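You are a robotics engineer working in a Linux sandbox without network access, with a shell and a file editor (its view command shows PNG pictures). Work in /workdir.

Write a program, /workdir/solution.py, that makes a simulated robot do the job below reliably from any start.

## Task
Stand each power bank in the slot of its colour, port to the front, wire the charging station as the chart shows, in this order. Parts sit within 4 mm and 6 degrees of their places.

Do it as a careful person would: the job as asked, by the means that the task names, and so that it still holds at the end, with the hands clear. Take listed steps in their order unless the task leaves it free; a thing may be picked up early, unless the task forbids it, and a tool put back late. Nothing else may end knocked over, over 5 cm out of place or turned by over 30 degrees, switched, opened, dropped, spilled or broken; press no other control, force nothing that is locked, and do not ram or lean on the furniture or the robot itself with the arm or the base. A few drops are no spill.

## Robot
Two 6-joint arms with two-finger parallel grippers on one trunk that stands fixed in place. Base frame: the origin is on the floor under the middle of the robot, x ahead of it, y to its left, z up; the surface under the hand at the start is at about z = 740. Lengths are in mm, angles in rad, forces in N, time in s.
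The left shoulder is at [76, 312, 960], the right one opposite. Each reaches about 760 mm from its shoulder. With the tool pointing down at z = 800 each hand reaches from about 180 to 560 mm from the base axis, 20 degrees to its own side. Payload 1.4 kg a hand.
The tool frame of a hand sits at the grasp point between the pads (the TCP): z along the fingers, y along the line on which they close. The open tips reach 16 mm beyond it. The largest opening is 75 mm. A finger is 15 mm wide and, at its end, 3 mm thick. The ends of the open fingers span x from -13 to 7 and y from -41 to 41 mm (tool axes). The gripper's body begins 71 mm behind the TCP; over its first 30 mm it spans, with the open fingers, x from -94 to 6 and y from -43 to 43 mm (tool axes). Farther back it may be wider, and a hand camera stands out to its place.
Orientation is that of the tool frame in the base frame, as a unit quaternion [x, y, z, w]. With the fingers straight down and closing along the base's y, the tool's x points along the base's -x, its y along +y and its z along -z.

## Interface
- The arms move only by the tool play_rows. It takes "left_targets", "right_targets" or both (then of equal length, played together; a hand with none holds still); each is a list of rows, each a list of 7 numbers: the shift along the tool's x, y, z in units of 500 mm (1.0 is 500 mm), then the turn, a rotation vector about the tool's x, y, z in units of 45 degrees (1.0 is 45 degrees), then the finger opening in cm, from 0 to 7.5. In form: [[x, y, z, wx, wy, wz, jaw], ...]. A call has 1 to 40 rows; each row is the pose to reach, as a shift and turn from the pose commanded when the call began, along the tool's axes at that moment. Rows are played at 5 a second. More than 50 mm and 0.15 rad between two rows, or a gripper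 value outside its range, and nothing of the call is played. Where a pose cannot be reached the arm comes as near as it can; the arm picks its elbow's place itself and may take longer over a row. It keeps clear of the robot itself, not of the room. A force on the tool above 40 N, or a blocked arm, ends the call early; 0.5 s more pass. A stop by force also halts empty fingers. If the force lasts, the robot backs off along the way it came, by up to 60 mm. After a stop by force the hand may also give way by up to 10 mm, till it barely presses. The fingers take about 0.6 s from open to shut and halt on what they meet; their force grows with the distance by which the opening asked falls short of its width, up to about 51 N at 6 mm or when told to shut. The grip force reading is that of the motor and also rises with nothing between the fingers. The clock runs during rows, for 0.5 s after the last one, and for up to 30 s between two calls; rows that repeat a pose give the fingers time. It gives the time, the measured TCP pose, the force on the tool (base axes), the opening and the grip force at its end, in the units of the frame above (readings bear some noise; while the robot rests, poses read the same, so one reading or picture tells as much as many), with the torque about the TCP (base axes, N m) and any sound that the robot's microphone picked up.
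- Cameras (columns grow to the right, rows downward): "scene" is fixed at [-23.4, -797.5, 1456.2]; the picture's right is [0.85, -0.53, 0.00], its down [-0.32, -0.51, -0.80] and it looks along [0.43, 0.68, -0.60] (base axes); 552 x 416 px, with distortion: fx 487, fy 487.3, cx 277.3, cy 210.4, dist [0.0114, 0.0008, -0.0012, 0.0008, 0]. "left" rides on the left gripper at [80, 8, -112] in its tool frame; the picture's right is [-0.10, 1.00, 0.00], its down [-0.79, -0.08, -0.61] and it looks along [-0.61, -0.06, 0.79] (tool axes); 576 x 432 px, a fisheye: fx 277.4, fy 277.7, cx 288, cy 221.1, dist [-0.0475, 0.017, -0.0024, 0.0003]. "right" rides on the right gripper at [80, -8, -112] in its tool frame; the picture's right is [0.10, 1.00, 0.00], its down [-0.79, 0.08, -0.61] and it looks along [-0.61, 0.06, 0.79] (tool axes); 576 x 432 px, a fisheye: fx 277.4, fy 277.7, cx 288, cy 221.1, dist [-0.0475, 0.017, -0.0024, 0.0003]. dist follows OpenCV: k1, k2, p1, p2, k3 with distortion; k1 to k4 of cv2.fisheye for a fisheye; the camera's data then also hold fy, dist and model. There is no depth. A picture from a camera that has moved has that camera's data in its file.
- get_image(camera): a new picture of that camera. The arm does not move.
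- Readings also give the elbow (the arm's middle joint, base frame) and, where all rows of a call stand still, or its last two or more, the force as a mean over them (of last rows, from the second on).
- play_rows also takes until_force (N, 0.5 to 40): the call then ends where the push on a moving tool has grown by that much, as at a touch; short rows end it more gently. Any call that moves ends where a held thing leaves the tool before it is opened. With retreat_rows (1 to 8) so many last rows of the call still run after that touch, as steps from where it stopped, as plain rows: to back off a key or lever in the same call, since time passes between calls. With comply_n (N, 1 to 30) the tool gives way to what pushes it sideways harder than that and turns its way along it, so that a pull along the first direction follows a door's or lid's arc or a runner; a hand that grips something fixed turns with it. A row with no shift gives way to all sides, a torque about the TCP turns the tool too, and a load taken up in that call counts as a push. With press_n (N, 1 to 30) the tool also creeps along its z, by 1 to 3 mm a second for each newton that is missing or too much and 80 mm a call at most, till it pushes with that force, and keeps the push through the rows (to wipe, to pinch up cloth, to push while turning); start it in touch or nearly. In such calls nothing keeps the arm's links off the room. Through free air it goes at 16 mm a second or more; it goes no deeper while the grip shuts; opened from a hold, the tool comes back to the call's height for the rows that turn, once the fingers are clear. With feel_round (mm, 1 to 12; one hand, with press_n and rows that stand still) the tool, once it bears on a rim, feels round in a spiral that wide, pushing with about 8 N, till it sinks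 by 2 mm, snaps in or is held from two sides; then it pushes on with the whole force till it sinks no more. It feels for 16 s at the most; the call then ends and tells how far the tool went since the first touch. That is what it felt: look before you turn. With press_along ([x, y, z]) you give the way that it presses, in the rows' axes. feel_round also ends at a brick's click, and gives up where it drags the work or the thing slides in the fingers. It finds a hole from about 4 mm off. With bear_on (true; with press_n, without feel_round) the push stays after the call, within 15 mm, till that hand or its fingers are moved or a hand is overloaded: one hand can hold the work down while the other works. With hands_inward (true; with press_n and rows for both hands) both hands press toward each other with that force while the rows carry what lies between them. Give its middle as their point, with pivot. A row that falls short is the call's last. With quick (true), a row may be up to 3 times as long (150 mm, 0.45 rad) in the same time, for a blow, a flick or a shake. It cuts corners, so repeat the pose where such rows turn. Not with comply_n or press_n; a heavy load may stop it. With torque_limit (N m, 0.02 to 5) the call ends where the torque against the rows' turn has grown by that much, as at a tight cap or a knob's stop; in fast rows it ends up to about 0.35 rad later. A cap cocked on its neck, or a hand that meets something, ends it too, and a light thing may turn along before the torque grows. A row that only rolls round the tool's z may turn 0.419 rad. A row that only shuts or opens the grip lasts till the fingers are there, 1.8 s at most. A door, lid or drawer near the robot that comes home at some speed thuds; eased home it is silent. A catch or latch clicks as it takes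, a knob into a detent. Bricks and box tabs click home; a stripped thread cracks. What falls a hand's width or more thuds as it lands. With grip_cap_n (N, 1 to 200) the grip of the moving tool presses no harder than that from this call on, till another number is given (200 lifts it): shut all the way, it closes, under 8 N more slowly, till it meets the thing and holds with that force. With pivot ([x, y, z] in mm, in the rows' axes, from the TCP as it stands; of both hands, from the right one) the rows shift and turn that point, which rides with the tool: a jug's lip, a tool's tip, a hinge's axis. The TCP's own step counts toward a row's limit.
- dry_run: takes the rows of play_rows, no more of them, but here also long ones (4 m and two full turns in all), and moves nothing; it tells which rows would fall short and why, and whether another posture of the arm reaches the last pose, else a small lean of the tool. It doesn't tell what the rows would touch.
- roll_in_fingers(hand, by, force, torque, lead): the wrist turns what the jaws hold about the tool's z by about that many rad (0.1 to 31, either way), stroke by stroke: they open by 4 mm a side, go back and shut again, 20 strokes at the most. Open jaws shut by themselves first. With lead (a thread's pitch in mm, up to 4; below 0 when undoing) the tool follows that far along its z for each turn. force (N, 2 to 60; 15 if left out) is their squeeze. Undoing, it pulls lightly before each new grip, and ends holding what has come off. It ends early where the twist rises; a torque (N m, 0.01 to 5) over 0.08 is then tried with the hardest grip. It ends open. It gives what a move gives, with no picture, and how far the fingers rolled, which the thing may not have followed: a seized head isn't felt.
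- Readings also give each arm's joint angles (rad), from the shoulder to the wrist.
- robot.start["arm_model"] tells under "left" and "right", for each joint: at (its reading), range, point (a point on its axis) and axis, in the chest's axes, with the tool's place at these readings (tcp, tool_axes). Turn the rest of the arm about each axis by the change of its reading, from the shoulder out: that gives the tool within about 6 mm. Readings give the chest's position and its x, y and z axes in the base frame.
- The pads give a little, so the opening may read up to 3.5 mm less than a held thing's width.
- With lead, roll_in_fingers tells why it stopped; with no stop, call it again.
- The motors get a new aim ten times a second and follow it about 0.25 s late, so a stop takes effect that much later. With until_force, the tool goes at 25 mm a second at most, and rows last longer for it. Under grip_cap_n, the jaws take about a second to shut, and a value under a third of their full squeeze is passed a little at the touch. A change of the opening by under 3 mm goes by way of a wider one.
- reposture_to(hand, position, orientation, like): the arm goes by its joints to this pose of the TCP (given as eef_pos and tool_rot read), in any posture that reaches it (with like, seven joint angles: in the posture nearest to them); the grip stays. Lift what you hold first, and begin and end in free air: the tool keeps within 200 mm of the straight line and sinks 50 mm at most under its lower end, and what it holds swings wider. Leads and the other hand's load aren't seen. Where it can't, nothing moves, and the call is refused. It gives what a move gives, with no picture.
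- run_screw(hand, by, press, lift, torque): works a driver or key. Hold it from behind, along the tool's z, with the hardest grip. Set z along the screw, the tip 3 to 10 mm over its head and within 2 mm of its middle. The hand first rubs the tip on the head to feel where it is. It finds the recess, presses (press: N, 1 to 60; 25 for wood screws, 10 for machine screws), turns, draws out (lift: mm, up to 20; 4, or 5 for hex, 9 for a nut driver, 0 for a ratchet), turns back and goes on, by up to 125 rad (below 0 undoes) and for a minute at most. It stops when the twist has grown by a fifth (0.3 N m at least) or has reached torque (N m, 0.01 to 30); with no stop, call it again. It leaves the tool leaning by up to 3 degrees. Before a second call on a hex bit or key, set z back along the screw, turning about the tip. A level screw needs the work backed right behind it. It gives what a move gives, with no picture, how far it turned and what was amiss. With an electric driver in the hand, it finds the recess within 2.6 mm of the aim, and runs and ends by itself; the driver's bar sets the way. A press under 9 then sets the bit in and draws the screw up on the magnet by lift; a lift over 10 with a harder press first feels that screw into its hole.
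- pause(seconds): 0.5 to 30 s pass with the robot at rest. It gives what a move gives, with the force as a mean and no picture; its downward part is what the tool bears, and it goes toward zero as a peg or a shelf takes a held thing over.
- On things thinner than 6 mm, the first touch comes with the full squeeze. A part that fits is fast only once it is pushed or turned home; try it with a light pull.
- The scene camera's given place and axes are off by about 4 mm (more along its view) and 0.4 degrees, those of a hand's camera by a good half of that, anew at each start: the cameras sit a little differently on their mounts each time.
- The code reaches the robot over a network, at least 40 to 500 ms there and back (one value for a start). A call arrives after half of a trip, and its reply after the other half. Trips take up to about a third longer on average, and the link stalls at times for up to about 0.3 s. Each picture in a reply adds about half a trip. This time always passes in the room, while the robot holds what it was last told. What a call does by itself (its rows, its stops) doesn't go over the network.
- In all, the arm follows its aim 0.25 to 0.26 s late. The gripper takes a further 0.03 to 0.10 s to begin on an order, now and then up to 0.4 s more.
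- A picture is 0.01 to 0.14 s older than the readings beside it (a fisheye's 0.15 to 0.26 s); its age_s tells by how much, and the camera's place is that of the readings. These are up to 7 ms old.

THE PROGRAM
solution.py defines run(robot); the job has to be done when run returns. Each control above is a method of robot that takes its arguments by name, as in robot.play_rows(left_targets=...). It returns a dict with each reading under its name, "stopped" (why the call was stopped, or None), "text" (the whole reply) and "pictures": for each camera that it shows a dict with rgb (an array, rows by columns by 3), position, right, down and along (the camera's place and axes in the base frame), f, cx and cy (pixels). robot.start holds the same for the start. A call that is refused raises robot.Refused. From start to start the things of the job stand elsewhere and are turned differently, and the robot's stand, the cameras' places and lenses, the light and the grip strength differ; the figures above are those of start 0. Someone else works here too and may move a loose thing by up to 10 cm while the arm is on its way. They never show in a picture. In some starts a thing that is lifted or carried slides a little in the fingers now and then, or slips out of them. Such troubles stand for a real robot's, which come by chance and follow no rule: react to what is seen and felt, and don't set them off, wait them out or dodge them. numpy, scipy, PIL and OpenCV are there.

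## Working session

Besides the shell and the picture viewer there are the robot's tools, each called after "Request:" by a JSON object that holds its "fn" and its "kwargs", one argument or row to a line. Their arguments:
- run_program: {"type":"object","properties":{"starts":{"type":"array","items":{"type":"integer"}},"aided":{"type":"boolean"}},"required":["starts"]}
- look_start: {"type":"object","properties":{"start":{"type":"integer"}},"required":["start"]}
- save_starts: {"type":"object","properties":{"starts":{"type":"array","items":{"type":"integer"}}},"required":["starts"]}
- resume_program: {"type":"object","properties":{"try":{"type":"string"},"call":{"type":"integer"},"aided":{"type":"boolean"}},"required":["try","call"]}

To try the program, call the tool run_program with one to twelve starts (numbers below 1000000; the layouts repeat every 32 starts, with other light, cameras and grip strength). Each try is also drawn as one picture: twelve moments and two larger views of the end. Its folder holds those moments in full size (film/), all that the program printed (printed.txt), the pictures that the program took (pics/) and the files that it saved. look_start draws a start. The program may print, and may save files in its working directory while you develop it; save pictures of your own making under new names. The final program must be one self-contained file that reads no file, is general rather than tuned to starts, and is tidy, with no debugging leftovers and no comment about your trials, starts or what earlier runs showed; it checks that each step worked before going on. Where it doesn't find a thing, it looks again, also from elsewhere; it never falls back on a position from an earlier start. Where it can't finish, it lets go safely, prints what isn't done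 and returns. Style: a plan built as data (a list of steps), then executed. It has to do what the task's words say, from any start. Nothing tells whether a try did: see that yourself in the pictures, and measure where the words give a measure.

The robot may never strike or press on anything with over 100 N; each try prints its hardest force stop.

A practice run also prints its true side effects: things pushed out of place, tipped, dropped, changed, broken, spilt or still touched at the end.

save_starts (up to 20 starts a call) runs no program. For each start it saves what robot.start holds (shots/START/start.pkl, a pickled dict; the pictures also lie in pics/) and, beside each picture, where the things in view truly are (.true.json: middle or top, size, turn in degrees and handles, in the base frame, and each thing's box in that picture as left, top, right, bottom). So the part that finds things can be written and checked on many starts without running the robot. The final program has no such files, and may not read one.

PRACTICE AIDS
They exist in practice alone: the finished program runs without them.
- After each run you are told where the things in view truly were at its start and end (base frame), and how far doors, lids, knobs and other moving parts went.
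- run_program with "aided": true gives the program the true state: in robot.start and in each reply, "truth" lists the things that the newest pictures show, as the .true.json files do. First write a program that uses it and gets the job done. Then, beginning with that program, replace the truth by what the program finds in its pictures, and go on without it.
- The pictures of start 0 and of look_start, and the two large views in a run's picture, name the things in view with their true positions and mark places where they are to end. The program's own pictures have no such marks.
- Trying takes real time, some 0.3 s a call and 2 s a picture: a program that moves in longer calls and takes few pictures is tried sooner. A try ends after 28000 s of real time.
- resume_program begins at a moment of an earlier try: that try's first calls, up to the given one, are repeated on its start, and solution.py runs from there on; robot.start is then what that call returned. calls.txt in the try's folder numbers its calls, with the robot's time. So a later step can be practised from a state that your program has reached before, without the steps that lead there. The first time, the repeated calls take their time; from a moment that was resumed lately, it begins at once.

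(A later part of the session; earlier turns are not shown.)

```bash
cd /workdir; cat src/85_hands.py
```

```text
# ---------------------------------------------------------------- taking up, carrying and setting down

HOVER = 45.0
HOOKS = [65, 45, 90, 28, 110]   # how far behind a plug its cable may be hooked
BANK_HOOKS = [-4, 2, 8]         # how far above its middle a bank may be hooked
OPEN_LINE = -110.0              # at this x, before the station, a hand has the most room
NEAREST = 320.0                 # nothing is set down nearer to the robot
SLACK_SPAN = 140.0              # between ports as near as this a lead has the slack for a loop
HANGING = 345.0                 # a lead hangs clear of the table from a plug that is held so high
LAYING = [(0, 295), (70, 275), (140, 230), (195, 165), (230, 95), (245, 50)]        # distance gone, height
RESTING_PLACES = grid(np.arange(-170, 200, 22), np.arange(-520, 521, 22), np.arange(-180, 180, 15) * DEG)


def hover(tool):
    return shifted(tool, HOVER * unit(unit(UP - tool[2, 1] * tool[:3, 1]) - tool[:3, 2]))


def behind(thing, axes, hook, step):
    """The pose of the shut fingers from which this step takes them into a bank, or into a plug's cable."""
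    frame, size = upright(thing)
    if thing.is_bank:
        point = frame[:3, 3] - (np.abs(unit(step) @ frame[:3, :3]) @ size / 2 + 16) * unit(step) + hook * UP
    else:
        back, across, _ = rz(heading(frame)).T
        point = apply(frame, (0, 0, -size[2] / 2)) - hook * back - 16 / abs(unit(step) @ across) * unit(step)
    return fingers_on(point, axes, 0)


def tries_here(thing):
    return sum(np.linalg.norm(place - thing.pose[:3, 3]) < 20 for place in thing.tries)


def tool_yaw(tool):
    return np.arctan2(-tool[0, 1], tool[1, 1])


class Handler(Workplace):
    """Gets a bank or a plug into a hand, held so that it can go home."""

    def __init__(self, robot):
        super().__init__(robot)
        self.tangled = set()            # the inks of leads that have fallen

    # ---- which grips lead home

    def tool_at_home(self, arm, thing, hold, leeway=0.0):
        """The tool's pose with the thing at home (a plug: either way up), if the hand can be there."""
        home = self.home(thing)
        for T in (home, home @ pose(axes=rx(np.pi)))[:1 if thing.is_bank else 2]:
            tool = T @ inv(hold)
            start = lifted(tool, 48) if thing.is_bank else shifted(tool, -45 * T[:3, 0])
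            end = shifted(tool, (9 - 6 * leeway) * T[:3, 0])
            lean = np.arctan2(tool[:3, 2] @ home[:3, 0], -tool[2, 2]) / DEG
            along = apply(inv(home) @ tool, FINGERTIP)[0]
            fits = -20 < lean < 45 if thing.is_bank else \
                24 - 3 * leeway < lean < 42 + 5.5 * leeway and -13 < along < 4 + leeway + min(lean - 33, 4) / 2
            if fits and abs(tool[2, 1]) < 0.1 \
                    and all(arm.joints_for(one, (2 - leeway) * DEG) is not None for one in (start, end)):
                return tool
        return None

    def trend(self, plug, x, y):
        """The heading that its cable gives a plug which is drawn to this place before the station."""
        if not self.partner(plug).placed:
            behind = self.local(apply(plug.pose, (-110, 0, 0)))
            return np.arctan2(y - behind[1], x - behind[0])
        anchor = self.port_y(self.partner(plug).port)
        chord = np.arctan2(y - anchor, x + 20) % (2 * np.pi)
        return chord + np.sign(anchor - self.port_y(plug.port)) * 50 * DEG      # the lead bows toward the port

    def turn_home(self, thing, T):
        """How far a thing at T must turn to go home. A plug must not put a loop into a lead that has no slack."""
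        local = inv(self.station) @ T
        if thing.is_bank or not self.partner(thing).placed:
            return -heading(local)
        span = self.port_y(thing.port) - self.port_y(self.partner(thing).port)
        if abs(span) < SLACK_SPAN:
            return -heading(local)
        trend = self.trend(thing, *local[:2, 3])
        return 2 * np.pi * (span < 0) - trend - wrap(heading(local) - trend)

    def choose_grip(self, thing, T=None, most=np.inf):
        """The best (cost, arm, grip) for a thing, if it lay at T."""
        T = thing.pose if T is None else T
        frame, size = upright(thing, T)
        room, best = self.room(thing), (most, None, None)
        if not thing.is_bank and self.partner(thing).pose is not None:
            room.add(self.partner(thing).pose, self.partner(thing).shape.boxes[:1] + [[3], [-3]])
        unwound, fallen = abs(self.turn_home(thing, T)) <= np.pi, has_fallen(thing, T)
        for rank, arm in enumerate(self.nearest_arms((frame[:3, 3] + self.home(thing)[:3, 3]) / 2)):
            for grip in bank_grips(fallen, *size) if thing.is_bank else plug_grips(slant(frame), *size):
                cost, tool = grip.cost + 0.5 * rank, frame @ grip.tool
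                if cost >= best[0]:
                    break
                q = arm.joints_for(tool, 2 * DEG)
                if q is None:
                    continue
                cost += max(0, 50 - q[2] / DEG) / 15            # a stretched arm aims badly
                hold = squared(inv(tool) @ T)
                if fallen:
                    cost += REGRIP * (merit(best_stance(thing, hold)) <= merit(T))
                else:
                    cost += REGRIP * (not unwound or self.tool_at_home(arm, thing, hold) is None)
                if cost >= best[0] or arm.joints_for(hover(tool)) is None:
                    continue
                balls = hand_balls(grip.opening)
                gap = min(room.clearance(tool, np.r_[balls, hand_balls(size[1])]), room.clearance(hover(tool), balls))
                cost += max(0, 8 - gap) / 2
                if gap > 2 and over_table(tool, balls[balls[:, 3] > 0]) > 8 and cost < best[0]:
                    best = cost, arm, grip
        return best

    # ---- taking up

    def fetch(self, things):
        """Gets one of these things, by choice the first, into a hand, so that it can go home. Returns the arm."""
        for _ in range(9):
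            if "pop" in self.link.sounds:
                raise Trouble("a plug was pulled out")
            thing = self.single_out(things)
            if thing.is_bank and not thing.port_seen and not has_fallen(thing):
                self.look_for_port(thing)
            thing.tries.append(thing.pose[:3, 3])
            if self.choose_grip(thing)[1] is None or tries_here(thing) % 3 == 0:
                self.rake(thing)
                continue
            arm = self.take(thing)
            if arm is not None:
                if abs(excess(thing, arm.hold, arm.opening)) < (2.5 if thing.is_bank else 0.8) \
                        and abs(self.turn_home(thing, thing.pose)) <= np.pi \
                        and self.tool_at_home(arm, thing, arm.hold, 0.5) is not None:
                    return arm
                self.set_down(arm)
        raise Trouble(f"no good grip on the {things[0]}")

    def single_out(self, things):
        """Looks for these things, each time from another side, and returns the one that is best to take."""
        def drawback(one):
            return self.choose_grip(one)[0] + 8 * (one.port != things[0].port) + 3 * tries_here(one), one.pose[0, 3]

        turn = (0, 30, -30)[sum(len(thing.tries) for thing in things) % 3]
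        seen = self.find(things, turn)
        for thing in things:
            if thing not in seen and drawback(min(seen, key=drawback))[0] > 2.5:
                place = self.place_of(seen[0] if self.place_of(thing) is None else thing)
                seen += self.spot_at(place, things, 270, turn + 30)
        return min(seen, key=drawback)

    def take(self, thing):
        """Picks up a thing that has just been seen. Returns the arm, or None if that failed."""
        for again in range(4):
            _, arm, grip = self.choose_grip(thing)
            if arm is None:
                return None
            before = upright(thing)[0]
            self.go(arm, hover(before @ grip.tool), jaw=grip.opening)
            if not self.see_again(self.look(arm), thing):
                return None
            frame = upright(thing)[0]
            change = offset(before, frame) / (1 + again / 2)
            if np.linalg.norm(change[:3]) < 10 and np.linalg.norm(change[3:]) < 12 * DEG \
                    and arm.joints_for(frame @ grip.tool) is not None:
                return arm if self.close_on(arm, thing, grip) else None
        return None

    def see_again(self, view, thing):
        """Finds a thing anew from close by, as this hand's camera has it."""
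        into, fits = adjoint(inv(thing.pose) @ upright(thing)[0]), []
        expected = inv(view.camera) @ thing.pose
        for height in (1, 4)[view.station is None:]:
            doubt = into @ spread((4, 4, height), (height if thing.is_bank else 3, height + 1, 5)) @ into.T
            for seen in (expected, best_swing(view.picture, thing.shape, expected, 25)):
                fits.append(fit_shape(view.picture, thing.shape, seen, doubt,
                                      (10, 7, 4, 2, 2)[not thing.is_bank:], expected))
        fit = max(fits, key=lambda one: min(one.share, 0.88))
        if fit.share < 0.62 or fit.found < 15:
            loose = [thing] if thing.is_bank else [plug for plug in self.leads[thing.ink] if not plug.placed]
            return thing in self.spot(view, loose)
        fit.pose = view.camera @ fit.pose
        if not thing.is_bank and fit.share < 0.9:
            rolled = fit_plug(view, [thing.kind], thing.ink, fit.pose)[1]
            fit = rolled if rolled.share > fit.share + 0.08 else fit
        thing.pose = self.facing(view, thing, levelled(thing, fit.pose))
        return True

    def close_on(self, arm, thing, grip):
        """Goes down round a thing, shuts the fingers, and lifts it a little. Tells if that worked."""
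        frame, thing.silhouettes = upright(thing)[0], []
        tool = goal = frame @ grip.tool
        way = unit(tool[:3, 3] - hover(tool)[:3, 3])
        allowed = 8 if thing.is_bank else 5.5, grip.spare - 1, 6
        for _ in range(3):
            arm.stroke(goal, way, 30, 0 if thing.is_bank else 2.5 + abs(slant(frame)) / 15)
            miss = apply(arm.tool, FINGERTIP) - apply(tool, FINGERTIP)
            if (np.abs(miss @ frame[:3, :3]) < allowed).all():
                arm.grip(0, 1)
                hold = gripped(thing, inv(arm.tool) @ thing.pose, arm.opening)
                if -1.7 < excess(thing, hold, arm.opening) < 2.5:
                    arm.held, arm.hold, thing.placed = thing, hold, False
                    arm.slide(lifted(arm.tool, 12) if thing.is_bank else hover(tool), 8, free=False, rest=0)
                    return True
                arm.grip(grip.opening, 1)
                break
            corrected = shifted(goal, -0.5 * np.clip(miss, -4, 4) * [1, 1, 0])
            goal = goal if arm.joints_for(corrected) is None else corrected
        arm.slide(hover(tool), free=False)
        return False

    def see_held(self, arm, view):
        """Measures how the thing lies in the fingers; it may have slid or turned between the pads."""
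        thing, picture, across = arm.held, copy.copy(view.picture), np.abs(arm.hold[1, :3]).round()
        if arm.opening < thing.size.min() - 4:
            raise Trouble(f"the {thing} slipped out")

        def fitted(shape, slack, sunk=0):
            doubt = spread(np.where(across, 0.25, slack * np.array([3, 1, 1])), np.where(across, 4 * slack, 0.3))
            fit = fit_shape(picture, shape, inv(arm.mount) @ shifted(arm.hold, (0, 0, sunk)), doubt,
                            (5 * slack, 3 * slack, 4, 3, 2, 2))
            return fit.share * (fit.found > 10), arm.mount @ fit.pose

        if thing.is_bank:
            fits = [max((fitted(thing.shape, *start) for start in ((1, 0), (3, 0), (3, 10), (3, 20))),
                        key=lambda fit: fit[0] - np.linalg.norm(offset(arm.hold, fit[1]) * np.repeat([0.01, 0.5], 3)))]
        else:
            picture.clear = np.ones_like(picture.clear)
            fits = (fitted(plug_ends(thing.kind, thing.ink, True), slack) for slack in (1, 3, 6))
        for share, hold in fits:
            if share > (0.55 if thing.is_bank else 0.7):
                arm.hold = hold
                return True
        return False

    def rake(self, thing):
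        """Hooks the shut fingers behind a thing that can't be gripped, and draws it into the open."""
        arm, axes, hook, step = self.way_to_rake(thing)
        self.go(arm, hover(behind(thing, axes, hook, step)), jaw=0)
        view = self.look(arm)
        if not thing.is_bank:
            self.see_again(view, thing)
        tool = behind(thing, axes, hook, step)
        self.lose(thing, thing.pose[:3, 3] + (0.9 if thing.is_bank else 0.6) * step)
        arm.stroke(tool, unit(tool[:3, 3] - hover(tool)[:3, 3]), 30, 0 if thing.is_bank else 2)
        arm.rub(shifted(tool, step), 0 if thing.is_bank else 2)
        arm.slide(hover(shifted(tool, step - 10 * unit(step))), free=False, rest=0)

    def rake_steps(self, thing):
        """The steps by which a thing may be raked, the best first."""
        room = self.room(thing)
        wanted = (OPEN_LINE - self.local(thing.pose[:3, 3])[0]) * self.station[:3, 0]
        most = 170 if thing.is_bank else 70 if self.partner(thing).placed else 140
        length = np.clip(np.linalg.norm(wanted), 60, most)

        def drawback(way):
            if thing.is_bank:
                gaps = [room.clearance(shifted(thing.pose, gone * way), thing_balls(thing))
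                        for gone in np.linspace(10, length, 10)]
                return -np.minimum(gaps, 0).mean() / 4 - way @ unit(wanted)
            nose = apply(thing.pose, (15, 0, 0)) + 0.9 * length * way
            crowding = max(0, 45 - room.clearance(pose(nose), np.zeros((1, 4)))) / 60
            return crowding - way @ unit(wanted) + 0.3 * abs(way @ thing.pose[:3, 0])

        turns = heading(self.station) + np.arange(0, 360, 20) * DEG if thing.is_bank else \
            heading(thing.pose) + grid([-90, 90], [0, -20, 20, -40, 40]).sum(1) * DEG
        ways = sorted([rz(turn)[:, 0] for turn in turns], key=drawback)
        return [part * length * way for way in ways[:5] for part in (1, 0.6)]

    def way_to_rake(self, thing):
        """The arm, the tool's axes, the place to hook and the step for raking a thing."""
        place, balls, before, after = thing.pose[:3, 3], hand_balls(0), self.room(), self.room(thing)
        hooks = BANK_HOOKS if thing.is_bank else np.roll(HOOKS, -((len(thing.tries) - 1) % 3))
        stances = sorted(grid([20, 35, 45, 0, -20], [0, -25, 25, -50, 50], [0, -45, 45, -80, 80]),
                         key=lambda stance: abs(stance[0] - 20) + abs(stance[1]) + abs(stance[2]))
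        for step, hook in itertools.product(self.rake_steps(thing), hooks):
            for arm, (lean, yaw, spin) in itertools.product(self.nearest_arms(place), stances):
                axes = tool_axes(bearing(arm, place) + yaw * DEG, lean * DEG) @ rz(spin * DEG)
                tool = behind(thing, axes, hook, step)
                poses = [shifted(tool, gone * step) for gone in np.linspace(0, 1, 8)]
                poses += [hover(poses[0]), hover(poses[-1])]
                if unit(step) @ axes[:, 2] < 0.1 and all(arm.joints_for(T, 3 * DEG) is not None for T in poses) \
                        and min(before.clearance(T, balls) for T in (tool, hover(tool))) > 3 \
                        and all(after.clearance(T, balls) > 5 for T in poses):
                    return arm, axes, hook, step
        raise Trouble(f"no way to get at the {thing}")

    # ---- carrying

    def carry(self, arm, tool):
        """Takes the held plug to a pose, and its lead's loose end to the side of that end's port.

        The end is drawn along if it lies on that side already; else the lead is lifted and laid down.
        """
        plug, other, goal = arm.held, self.partner(arm.held), (tool @ arm.hold)[:3, 3]
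        if not other.placed:
            side = 1 if self.port_y(other.port) - self.port_y(plug.port) > SLACK_SPAN else -1
            end = self.trailing(arm, goal)
            if end is None or plug.ink in self.tangled or side * (self.local(end)[1] - self.port_y(plug.port)) < 60 \
                    or side * (self.place_of(other) - plug.pose[:3, 3]) @ rz(heading(plug.pose))[:, 1] < 0:
                end = self.lay(arm, tool, side)
            self.lose(other, end)
        self.go(arm, tool)

    def is_crowded(self, x, y):
        """Tells if a place before the station is under the bow of a wired lead."""
        bows = [[self.port_y(plug.port) for plug in lead] for lead in self.leads.values()
                if all(plug.placed for plug in lead)]
        return np.any([np.hypot((y - (a + b) / 2) / (abs(a - b) / 2 + 30), x / 175) < 1 for a, b in bows], 0)

    def trailing(self, arm, goal):
        """Where the loose end comes to lie if the held plug is drawn to `goal`; None if that won't do."""
        end, room = self.place_of(self.partner(arm.held)), self.room()
        if end is None:
            return None
        for point in np.linspace((arm.tool @ arm.hold)[:3, 3], goal, 12)[1:] * [1, 1, 0] + end[2] * UP:
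            span = np.linalg.norm(end - point)
            end = point + (end - point) * min(1, LEAD_SPAN / span)
            cable = np.linspace(point, end, 12)[:1 if span < LEAD_SPAN else 11]
            if room.clearance(np.eye(4), np.c_[cable, np.full(len(cable), 5)]) < 0:
                return None
        return None if self.is_crowded(*self.local(end)[:2]) else end

    def lay(self, arm, tool, side):
        """Lifts a lead till it hangs, and lays it out from one side to this pose. Returns where its end lands."""
        plug, room, balls = arm.held, self.room(), self.balls(arm)
        goal = self.local((tool @ arm.hold)[:3, 3])
        landing = apply(self.station, (-130, goal[1] + side * LAYING[-1][0], 0))
        along = -side * self.station[:3, 1]
        turn = wrap(np.arctan2(along[1], along[0]) - heading(tool @ arm.hold))
        postures = []
        for distance, height in [(0, HANGING)] + LAYING:
            for part in (1, 0.85, 0.7, 0.55, 0.4, 0):
                axes = rz(part * turn) @ tool[:3, :3]
                q = leant(arm, pose(landing + distance * along + height * UP - axes @ arm.hold[:3, 3], axes))
                if q is not None and room.clearance(arm.tool_at(q), balls) > 12 \
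                        and over_table(arm.tool_at(q), balls) > 15:
                    postures.append(q)
                    break
        if len(postures) < 3:
            raise Trouble(f"no room to lay out the lead of the {plug}")
        self.move(arm, postures[0], height=HANGING + 30, rest=5)
        arm.follow(swing(postures, 25), rest=0)
        self.tangled.discard(plug.ink)
        return landing

    # ---- setting down

    def rate_places(self, arm):
        """A first cost for each resting place: by the way there and home, and by how the cable would lie."""
        thing, (x, y, turn) = arm.held, RESTING_PLACES.T

        def distance(point):
            return np.hypot(*(RESTING_PLACES[:, :2] - self.local(point)[:2]).T)

        left = self.turn_home(thing, thing.pose) - wrap(turn + heading(self.station) - heading(thing.pose))
        anchored = not thing.is_bank and self.partner(thing).placed
        costs = distance(self.home(thing)[:3, 3] - 110 * self.station[:3, 0]) / 4 \
            + distance(apply(arm.tool, arm.hold[:3, 3])) / 8 + np.abs(left if anchored else wrap(left)) / DEG / 2
        if thing.is_bank:
            return costs
        kink = np.maximum(0, np.abs(wrap(turn - self.trend(thing, x, y))) / DEG - 35)
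        return costs + 2 * kink + 150 * self.is_crowded(x, y) + sum(60 * (distance(one) < 45) for one in thing.tries)

    def resting_place(self, arm):
        """The tool's pose for setting the held thing down where it can be gripped better."""
        thing, room, balls = arm.held, self.room(), self.balls(arm)
        anchor = None if thing.is_bank or not self.partner(thing).placed else self.partner(thing).pose
        stance = best_stance(thing, arm.hold)
        extent, hold = np.abs(stance) @ thing.size, arm.hold @ pose(axes=stance.T)
        tilted = 0.1 < abs(stance[2, 2]) < 0.9
        half = np.maximum(extent, thing.size) / 2 + (10, 14, 0)
        footprint = grid(np.arange(-half[0], half[0] + 1, 4), np.arange(-half[1], half[1] + 1, 4), [0])
        costs, needed, best = self.rate_places(arm), self.turn_home(thing, thing.pose), (np.inf, None)
        for i in np.argsort(costs):
            if costs[i] > best[0]:
                break
            T = self.station @ pose((*RESTING_PLACES[i, :2], extent[2] / 2 + 8 * tilted), rz(RESTING_PLACES[i, 2]))
            if anchor is not None and apart(T @ pose((-30, 0, 0)), anchor @ pose((-30, 0, 0))) > 0.9 * LEAD_SPAN:
                continue
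            tool = T @ inv(hold)
            if T[0, 3] < NEAREST or arm.joints_for(tool, 2 * DEG) is None:
                continue
            cost = costs[i] + (0 if self.is_bare(apply(T, footprint)) else 600 if thing.is_bank else 150)
            turned = tool_yaw(tool) - tool_yaw(arm.tool)
            if cost > best[0] or (anchor is not None and abs(self.turn_home(thing, T) + turned - needed) > np.pi):
                continue
            tool = lifted(tool, max(0.0, -over_table(tool, balls)))
            if arm.joints_for(hover(tool)) is None or room.clearance(tool, balls) < 12:
                continue
            if not thing.is_bank and anchor is None and self.trailing(arm, T[:3, 3]) is None:
                cost += 200
            if cost < best[0] and self.choose_grip(thing, T if tilted else T @ pose(axes=stance), 1.1)[1] is None:
                cost += 200 if thing.is_bank else 60
            best = min(best, (cost, tool), key=lambda pair: pair[0])
        if best[1] is None:
            raise Trouble(f"no room to set the {thing} down")
        return best[1]

    def set_down(self, arm):
        thing, tool, hold = arm.held, self.resting_place(arm), arm.hold
        if thing.is_bank:
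            self.go(arm, lifted(tool, 12))
            self.see_held(arm, self.look(arm))
            if arm.joints_for(tool @ hold @ inv(arm.hold)) is not None:
                tool = tool @ hold @ inv(arm.hold)
        else:
            if not self.partner(thing).placed:
                end = self.trailing(arm, (tool @ hold)[:3, 3])
                self.lose(self.partner(thing), tool[:3, 3] if end is None else end)
            self.go(arm, lifted(tool, 25))
        arm.slide(lifted(tool, -2), 4, free=False)
        self.release(arm, hover(tool))

    def release(self, arm, away):
        """Lets go where the hand is, and withdraws."""
        thing = arm.held
        thing.pose = arm.tool @ arm.hold
        arm.play([arm.joints], 1)
        arm.held = None
        arm.grip(arm.opening + 13, 1)
        arm.slide(away, 7, free=False, rest=0)
```

```bash
cd /workdir; cat src/90_skills.py src/99_plan.py src/40_things.py
```

```text
# ---------------------------------------------------------------- standing banks and pushing plugs home

NOSE_DOWN = 5 * DEG             # a bank that is tilted so clears the lip of its slot
PLUG_PLAY = {"large": (1.0, 0.85), "small": (1.0, 0.8), "round": (0.65, 0.65)}      # in the port: across, up
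AIMS = grid(np.arange(-4, 4.1, 0.25), np.arange(-5, 5.1, 0.25))                     # round the mouth: across, up
TOUCH_SAG = np.array([0.0, 1.0])        # a plug that presses on a face reads so much too low
LARGEST_GAP = 1.7


class Worker(Handler):
    """Stands banks in their slots, pushes plugs into ports, and checks both."""

    inspected = False

    # ---- banks

    def stand(self, bank):
        """Stands a bank in its slot: between the walls, back to the end, then down."""
        arm = self.fetch([bank])

        def tool_at(*place):
            return self.slot(bank) @ pose(place, ry(-NOSE_DOWN)) @ inv(arm.hold)

        def height():
            return apply(inv(self.slot(bank)), apply(arm.tool, arm.hold[:3, 3]))[2]

        for across in (0, 0, -1.5, 1.5, -3, 3):
            self.go(arm, tool_at(-55, 0, 52))
            self.see_held(arm, self.look(arm))
            arm.slide(tool_at(-7, across, 48), 10)
            self.look(arm)
            arm.stroke(tool_at(-7, across, 26), -UP, 22, 11)
            if height() < 19.5:
                break
        else:
            raise Trouble(f"the {bank} doesn't go into its slot")
        for back in (2, 6, 10):
            arm.slide(tool_at(back, 0, 14), 3, free=False, rest=1)
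            arm.slide(tool_at(back - 1, 0, -4), 3, free=False)
            if height() < 4:
                break
        self.release(arm, lifted(arm.tool, 45))
        if not self.check_bank(arm, bank):
            raise Trouble(f"the {bank} doesn't stand right")

    def check_bank(self, arm, bank):
        """Checks by its port that a bank is down in its slot, the right way round."""
        for yaw in (0, 20, -20):
            port = apply(self.slot(bank), BANK_PORT)
            self.go(arm, viewpoint(port, heading(self.station) + yaw * DEG, 35 * DEG, 215), jaw=WIDE_OPEN)
            if self.see_port(self.look(arm), bank):
                bank.placed = True
                return True
        bank.placed = bank.port_seen = False
        return False

    def see_port(self, view, bank):
        """Tells if a bank's port is where it belongs, and measures how far to the side it is."""
        plainness, across, up = spot_port(view, bank.ink, self.slot(bank)) or (0, 0, 0)
        seen = plainness > 1.5 * PLAIN_PORT and abs(across) < 3.5 and -4 < up < 1
        if seen:
            bank.pose = self.slot(bank) @ pose((0, across, 0))
        return seen

    # ---- plugs

    def connect(self, plugs):
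        """Pushes one of these plugs home in its port."""
        arm = self.fetch(plugs)
        self.push_in(arm)
        self.leave_plug(arm)

    def leave_plug(self, arm):
        plug = arm.held
        plug.placed = True
        try:
            self.release(arm, shifted(lifted(arm.tool, 32), -16 * self.station[:3, 0]))
        finally:
            plug.pose = self.home(plug)

    def tip_place(self, arm):
        """Where the tip of the held plug is, from the mouth of its port: in, across and up."""
        plug = arm.held
        tip = apply(arm.tool @ arm.hold, [plug.size[0] / 2 + PLUGS[plug.kind][1][0], 0, 0])
        return apply(inv(self.mouth(plug.port)), tip)

    def shows_well(self, arm, tool):
        """Tells if the hand can be at this pose, with nothing of the held plug's colour behind that plug."""
        plug = arm.held
        alike = Room([(self.station, STATION.boxes[STATION.box_inks == INKS.index(plug.ink)])]
                     + [(bank.pose, bank.shape.boxes) for bank in self.banks.values() if bank.ink == plug.ink])
        nose = apply(tool @ arm.hold, (plug.size[0] / 2, 0, 0))
        ray = nose + np.outer(np.arange(0, 200, 6), unit(nose - apply(tool, EYE)))
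        return arm.joints_for(tool, DEG) is not None and self.room().clearance(tool, self.balls(arm)) > 8 \
            and alike.clearance(np.eye(4), np.c_[ray, 0 * ray[:, 0]][ray[:, 2] > TABLE]) > 8

    def push_in(self, arm):
        """Feels for the port with light touches, and pushes the held plug home."""
        plug = arm.held
        tip = PLUGS[plug.kind][1][0]

        def tool_at(depth, across=0.0, up=0.0, dip=0):
            tool, mouth = self.tool_at_home(arm, plug, arm.hold, 1.5), self.mouth(plug.port)
            if tool is None:
                raise Trouble(f"the {plug} has slid in the fingers")
            return mouth @ pose((depth, across, up), ry(dip * DEG)) @ pose((-tip, 0, 0)) @ inv(mouth) @ tool

        starts = [(depth, across, 10, dip) for dip in (22, 12, 0) for across in (0, -30, 30)
                  for depth in (-90, -75, -60)]
        start = next((one for one in starts if self.shows_well(arm, tool_at(*one))), (-45, 0, 10, 0))
        chance = (1 + ((AIMS / [0.8, 1.2]) ** 2).sum(1) / 4) ** -3.0
        nearness = np.exp(-0.5 * ((AIMS[:, None] - AIMS) ** 2).sum(2) / 0.9 ** 2)
        self.carry(arm, tool_at(*start))
        for _ in range(3):
            measured = self.see_held(arm, self.look(arm))
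            arm.slide(tool_at(-22), 9, rest=3)
            self.look(arm)
            drift = np.zeros(2)
            self.link.heard("snap")
            for touches in range(6 if measured else 3):
                aim, axes = AIMS[(nearness @ chance).argmax()], self.mouth(plug.port)[:3, :3]
                arm.stroke(tool_at(0, *(aim - drift)), axes[:, 0], 18, 5)
                depth = self.tip_place(arm)[0]
                if depth < -11:
                    break
                if not touches:         # the face tells how far off the plug is along the camera's line of sight
                    arm.hold = inv(arm.tool) @ shifted(arm.tool @ arm.hold, axes @ [-1, 0, 0.35] * (depth + 0.4))
                touch = self.tip_place(arm)[1:] + TOUCH_SAG
                if (np.abs(touch - aim) < 4).all() and self.drive_home(arm) or self.link.heard("snap"):
                    return
                drift += np.clip(np.abs(touch - aim) / 6, 0.3, 0.7) * (touch - aim)
                chance *= 1 - 0.85 * np.exp(-(((AIMS - touch) / PLUG_PLAY[plug.kind]) ** 2).sum(1) ** 2)
            arm.slide(tool_at(-20), 5, rest=0, free=False)
            arm.slide(tool_at(*start), rest=3)
            if not measured:
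                break
        raise Trouble(f"the {plug} doesn't find its port")

    def drive_home(self, arm):
        """Shoves a plug that has met something, and harder if it has entered. Tells if it snapped home."""
        mouth, before = self.mouth(arm.held.port), self.tip_place(arm)
        for force in (20, 26, 32):
            if self.link.heard("snap"):
                return True
            tip = self.tip_place(arm)
            if force > 20 and (tip[0] < 1.5 or np.linalg.norm((tip - before)[1:]) > 5):
                return False
            arm.shove(force * mouth[:3, 0], mouth[:3, 3])
        return self.link.heard("snap")

    def see_gap(self, view, plug):
        """How far a plug stands out of its port; None if that doesn't show, and infinity if it is gone."""
        seat, shape = self.home(plug), plug_ends(plug.kind, plug.ink, False)
        pixels = view.pixels(apply(seat, grid([-12, -10, -8], [-2, 0, 2], [0])))
        if not view.picture.shows(pixels).all():
            return None
        if view.picture.nearest(view.masks[plug.ink], pixels).mean() < 0.3:
            return np.inf
        fit = max((view.fit(shape, seat @ pose((-gap, 0, 0)), spread((3, 1, 0.4), (3, 1, 2)), (4, 3, 2, 2))
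                   for gap in (0, 4, 8)), key=lambda one: min(one.share, 0.8))
        return -offset(seat, fit.pose)[0] if fit.share > 0.65 else None

    def press_home(self, plug):
        """Takes hold of a plug that has crept out of its port, and pushes it back in."""
        grip = plug_grips(0, *plug.size)[0]
        for arm in self.nearest_arms(plug.pose[:3, 3]):
            if all(arm.joints_for(T, DEG) is not None for T in (plug.pose @ grip.tool, hover(plug.pose @ grip.tool))):
                self.go(arm, hover(plug.pose @ grip.tool), jaw=grip.opening)
                self.look(arm)
                tool = plug.pose @ grip.tool
                arm.stroke(tool, unit(tool[:3, 3] - hover(tool)[:3, 3]), 30, 0)
                arm.grip(0, 1)
                arm.held, arm.hold = plug, inv(arm.tool) @ plug.pose
                self.link.heard("snap")
                self.drive_home(arm)
                self.leave_plug(arm)
                return

    def check_plugs(self):
        """Looks at each plug that was pushed home, and sees to those that aren't. Tells if all were."""
        plugs = [thing for thing in self.standing() if not thing.is_bank]
        view, sound = None, True
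        for plug in sorted(plugs, key=lambda one: -self.port_y(one.port)):
            y, gap = self.port_y(plug.port), None
            if view is not None and abs(self.local(view.camera[:3, 3])[1] - y) < 70:
                gap = self.see_gap(view, plug)
            for aside, yaw in ((-35, 0), (0, 30), (0, -30)):
                if gap is None or gap > LARGEST_GAP:
                    view = self.look_at(apply(self.station, (-26, y + aside, PORT_HEIGHT)), 200, yaw, plugs, True)
                    gap = gap if view is None else self.see_gap(view, plug)
            if gap == np.inf:
                plug.placed = False
                self.lose(plug, apply(self.home(plug), (-60, 0, 0)))
            elif gap is None or gap > LARGEST_GAP:
                plug.pose = self.home(plug) @ pose((-(gap or 0), 0, 0))
                self.press_home(plug)
            sound &= gap is not None and gap <= LARGEST_GAP
        return sound

    # ---- after trouble

    def recover(self):
        """Leaves the hands empty and clear of the table."""
        for arm in self.arms.values():
            thing = arm.held
            if thing is not None:
                with contextlib.suppress(Trouble):
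                    arm.grip(0, 2)
            if thing is not None and arm.opening > thing.size.min() - 4:
                try:
                    away = 45 * UP if thing.is_bank else -30 * self.station[:3, 0]
                    if self.room().clearance(arm.tool, self.balls(arm)) < 10:
                        arm.slide(shifted(arm.tool, away), 6, free=False)
                    thing.pose = arm.tool @ arm.hold
                    self.set_down(arm)
                except Trouble as trouble:
                    print(f"The {thing} is let go where it is: {trouble}.")
            if arm.held is not None:
                thing.placed = False
                self.lose(thing, arm.tool[:3, 3])
                if not thing.is_bank:
                    self.tangled.add(thing.ink)
                arm.held = None
                with contextlib.suppress(Trouble):
                    arm.grip(arm.opening + 15, 1)


# ---------------------------------------------------------------- the job

@dataclass
class Survey:
    """Find the station, the chart and the loose things."""

    def is_done(self, worker):
        return worker.surveyed

    def do(self, worker):
        worker.survey()


@dataclass
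class Stand:
    """Stand the bank of this colour in its slot."""
    ink: str

    def is_done(self, worker):
        return worker.banks[self.ink].placed

    def do(self, worker):
        worker.stand(worker.banks[self.ink])


@dataclass
class Wire:
    """Push both plugs of the lead of this colour home. Its ends are (kind of plug, port)."""
    ink: str
    ends: list

    def is_done(self, worker):
        return all(plug.placed for plug in worker.leads[self.ink])

    def do(self, worker):
        lead = worker.leads[self.ink]
        free = [(kind, port) for kind, port in self.ends if not any(p.placed and p.port == port for p in lead)]
        loose = [plug for plug in lead if not plug.placed]
        for plug in loose:
            plug.port = next(port for kind, port in free if kind == plug.kind)
        worker.connect(sorted(loose, key=lambda plug: plug.port != free[0][1]))


@dataclass
class Inspect:
    """See that all plugs are still fully home; push back those that aren't, and note those that are gone."""

    def is_done(self, worker):
        return worker.inspected

    def do(self, worker):
        worker.inspected = worker.check_plugs()
        if not worker.inspected:
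            raise Trouble("not all plugs were home")


# A lead's first end is that for the farther port, so that the other trails to the side of its own.
PLAN = [Survey(),
        Stand("blue"),
        Stand("red"),
        Stand("green"),
        Wire("red", [("large", "hub 1"), ("small", "red bank")]),
        Wire("green", [("small", "green bank"), ("large", "hub 2")]),
        Wire("blue", [("large", "hub 3"), ("small", "blue bank")]),
        Wire("yellow", [("large", "hub DOCK"), ("small", "dock")]),
        Wire("dark", [("round", "hub IN"), ("round", "supply")]),
        Inspect()]
TRIES = 8


def carry_out(worker, plan):
    """Always works at the first step that isn't done, till all are or one has gone wrong too often."""
    troubles = [0] * len(plan)
    while max(troubles) < TRIES:
        number = next((i for i, step in enumerate(plan) if not step.is_done(worker)), None)
        if number is None:
            return
        try:
            if worker.link.heard("pop"):
                troubles[number] += 1
                worker.check_plugs()
            else:
                plan[number].do(worker)
        except Trouble as trouble:
            print(f"Trouble: {trouble}.")
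            troubles[number] += 1
            worker.recover()


def run(robot):
    worker = Worker(robot)
    carry_out(worker, PLAN)
    worker.park()
    for thing in worker.things():
        if not thing.placed:
            print(f"Not done: the {thing} is not in its place.")
    if not worker.inspected:
        print("Not done: the plugs weren't all seen to be fully home.")
# ---------------------------------------------------------------- the things of the job

PORT_HEIGHT = 32.0
HUB_PORTS = {"hub 1": ("red", 76), "hub 2": ("green", 38), "hub 3": ("blue", 0),
             "hub DOCK": ("yellow", -38), "hub IN": ("dark", -76)}
OTHER_PORTS = {"dock": -165, "supply": -262}
SLOTS = {"red": 248, "green": 200, "blue": 152}
SLOT_FLOOR = 6.2
BANK = np.array([100.0, 22.0, 56.0])
BANK_PORT = np.array([-50.0, 0.0, 0.0])
IN_SLOT = np.array([50.7, 0.0, SLOT_FLOOR + 28])        # the middle of a bank that is pushed back
ON_EDGE, ON_END = [rx(0), rx(np.pi)], [ry(np.pi / 2), ry(-np.pi / 2)]      # the ways that a bank can rest
FLAT = [rx(np.pi / 2), rx(-np.pi / 2)]
PLUGS = {"large": ((26, 16, 9), (8, 12, 4.5)),          # housing and tip: length, width, height
         "small": ((26, 13, 9), (6, 8.3, 2.6)),
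         "round": ((26, 11, 11), (9, 5.5, 5.5))}
LEAD_SPAN = 245.0               # how far a plug trails behind the other when that is drawn along


@functools.cache
def station_shape(*banks):
    """The station, with banks (ink, y) in their slots.

    The origin is on the table under the hub's middle port; x points into the hub.
    """
    shape = Shape(6).box((0, 85), (-100, 100), (0, 65), "pale", 5, 0.3)
    for ink, y in HUB_PORTS.values():
        mouth = (6.8, 6.8) if ink == "dark" else (14, 6.2)
        shape.mark((0, y, 51.5), 30, 13.3, ink, pitch=3)
        shape.mark((0, y, PORT_HEIGHT), *mouth, "dark", ink == "dark", pitch=2)
    y = OTHER_PORTS["dock"]
    shape.box((0, 85), (y - 45, y + 45), (0, 65), "pale", 5, 0.3)
    shape.mark((0, y, 51.5), 30, 13.2, "yellow", pitch=3)
    shape.mark((0, y, PORT_HEIGHT), 10.3, 4.2, "dark", pitch=2)
    shape.box((25, 62), (y - 38, y + 38), (65, 82), "pale", weight=0)
    y = OTHER_PORTS["supply"]
    shape.box((0, 105), (y - 30, y + 30), (0, 65), "dark", 5, 0.5, 5)
    shape.box((105, 168), (y - 16, y + 18), (0, 12), "dark", weight=0)
    shape.box((-11.2, 106), (125.5, 274.5), (0, SLOT_FLOOR), "dark", 0, 0.3)
    shape.box((101.3, 106), (125.5, 274.5), (0, 34), "dark", weight=0)
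    for ink, y in SLOTS.items():
        for side in (-1, 1):
            shape.box((-0.8, 101.3), (y + side * 12.6, y + side * 15.9), (SLOT_FLOOR, 28.8), ink, 0, 0.4)
        shape.box((-7, -0.8), (y - 15.9, y + 15.9), (SLOT_FLOOR, 15), ink, 0, 0.7, 3)
    fixed = len(shape.boxes)
    for ink, y in banks:
        shape.box(*np.outer(BANK, [-0.5, 0.5]) + np.c_[IN_SLOT + (0, y, 0)], ink, 3, 0.3)
    shape.samples = shape.samples[(shape.samples[:, 15] < fixed) | (shape.samples[:, 2] > 38)]
    return shape


def bank_shape(ink):
    """The origin is the bank's middle; the port looks along -x."""
    return Shape(4).box(*np.outer(BANK, [-0.5, 0.5]), ink, 3)


def slotted_bank_shape(ink):
    """The part of a bank that shows above the walls of a slot."""
    shape = bank_shape(ink)
    shape.samples = shape.samples[shape.samples[:, 2] > 10]
    return shape


@functools.cache
def plug_shape(kind, ink):
    """The origin is the housing's middle; the tip points along x."""
    housing, tip = PLUGS[kind]
    half = housing[0] / 2
    shape = Shape(1.6).box(*np.outer(housing, [-0.5, 0.5]), ink, 2)
    shape.box((half - 1.5, half + tip[0]), *np.outer(tip[1:], [-0.5, 0.5]), "pale",
              2.6 if kind == "round" else 0.4, 0.3)
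    shape.box((-half - 10, -half + 3), (-3, 3), (-3, 3), ink, 2.7, 0.4)
    return shape.box((-half - 25, -half - 8), (-2, 2), (-2, 2), ink, weight=0)


@functools.cache
def plug_ends(kind, ink, held):
    """The edges of a plug that show in the fingers (shoulders and front) or in a port (shoulders and flanks)."""
    housing = np.array(PLUGS[kind][0])
    x, y, z = housing / 2 - 2
    shape = Shape(0.8 if held else 2).box(*np.outer(housing, [-0.5, 0.5]), ink, weight=0)
    for side, up in grid([-1, 1], [-1, 1]):
        shape.edge((-x, side * 3.4, up * z), (-x, side * (y + 0.7), up * z), (-1, 0, 0), (0, 0, up), 2, ink,
                   pitch=(y - 2.7) / 4)
        if held:
            shape.edge((x, 0, up * z), (x, side * 3, up * z), (1, 0, 0), (0, 0, up), 2, ink)
        else:
            shape.edge((-x, side * y, up * z), (-3, side * y, up * z), (0, side, 0), (0, 0, up), 2, ink)
    return shape


STATION = station_shape()
CHART_LEAN = pose(axes=ry(28 * DEG))
CHART_BOARD = np.array([[(-2, -210, 0), (6, 210, 318)]], float)
CHART_FOOT = np.array([[(0, -210, 0), (175, 210, 3)]], float)
CHART_LINES = {"red": (171, 56, 107), "green": (139, 31, 85), "blue": (107, 5, 63),     # a drawn lead's two
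               "yellow": (-20, -106, 109), "dark": (-46, -172, 72)}                     # ends, and its lowest point
GAPS = np.array([[(0, -292, 0), (105, 290, 12)]], float)
RACK = np.array([[(-7, 136, 0), (106, 264, 29)]], float)
WALL = np.array([[(-600, 630, -100), (900, 900, 900)]], float)
TABLE_TOP = np.array([[-225.0, -610], [470, 610]])


@dataclass(eq=False)
class Thing:
    """A bank or a plug, and where it was last seen."""
    kind: str
    ink: str
    pose: np.ndarray = None
    range: float = np.inf       # from how far it was seen
    placed: bool = False
    port: str = None            # of a plug: where it belongs
    port_seen: bool = False     # of a bank: whether it is known which end has the port
    tries: list = field(default_factory=list)           # the places where a hand went for it
    silhouettes: list = field(default_factory=list)     # of a bank that lies oddly: what the latest views show

    def __post_init__(self):
        self.is_bank = self.kind == "bank"
        self.size = BANK if self.is_bank else np.array(PLUGS[self.kind][0], float)
        self.shape = bank_shape(self.ink) if self.is_bank else plug_shape(self.kind, self.ink)

    def __str__(self):
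        colour = "black" if self.ink == "dark" else self.ink
        return f"{colour} bank" if self.is_bank else f"{colour} {self.kind} plug"


# ---------------------------------------------------------------- the hand's own shape

FINGER = np.array([(16, -5.3, 2.7), (1.9, -17.9, 5.2), (-11, -26.2, 7.5), (-36, -42, 17.9),
                   (-50, -51, 25), (-64, -60, 28)])      # sections: z, front edge's x, thickness
FINGER_BACK = 6.0
FINGERTIP = np.array([0.0, 0.0, 16.0])
EYE = np.array([80.0, 0.0, -112.0])
WIDE_OPEN = 75.0


def finger_shape(opening):
    """The outline that the two fingers show to the hand's camera."""
    shape = Shape(3).box((0, 1), (0, 1), (-201, -200), "dark", weight=0)
    for side in (-1, 1):
        y = side * (opening + 1) / 2
        corner = [(FINGER_BACK, y, FINGER[0, 0])]
        inner = corner + [(x, y, z) for z, x, _ in FINGER[:3]]
        outer = corner + [(FINGER_BACK, y + side * thick, z) for z, _, thick in FINGER[:4]]
        shape.rim(inner, (0, -side, 0), (-1, 0, 1), "dark").rim(outer, (1, 0, 0), (0, side, 1), "dark")
    return shape


def hand_parts(opening):
    """The corners of convex pieces that together make up what the camera sees of the hand."""
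    parts = [grid([FINGER_BACK, -94], np.linspace(-66, 66, 7), [-64, -90]),
             grid([-10, -80], [-36, 0, 36], [-90, -170])]
    for side in (-1, 1):
        for sections in zip(FINGER, FINGER[1:]):
            parts.append(np.array([(x, side * ((opening + 1) / 2 + t), z) for z, front, thick in sections
                                   for x in (FINGER_BACK, front) for t in (0, thick)]))
    return parts


def hand_balls(opening):
    """Balls (x, y, z, radius) that fill the hand, for keeping it clear of things."""
    balls = [np.c_[grid(np.linspace(-86, -2, 5), np.linspace(-58, 58, 6), [-72, -95]), np.full(60, 9)],
             [(-44, 0, z, 38) for z in (-120, -160, -200, -240)],
             [(x, 0, EYE[2] - 8, 14) for x in (10, 35, 58)], [(*(EYE + [4, 0, -6]), 27)]]
    for z in (16, 11, 6, 0, -8, -16, -26, -38, -50, -62):
        front, thick = (np.interp(-z, -FINGER[:, 0], FINGER[:, i]) for i in (1, 2))
        xs = np.linspace(front, FINGER_BACK, 3 + int(-front / 15))
        ys = np.outer([-1, 1], (opening + 1) / 2 + np.array([0, thick])).ravel()
        balls.append(grid(xs, ys, [z], [0]))
    return np.concatenate(balls)
```

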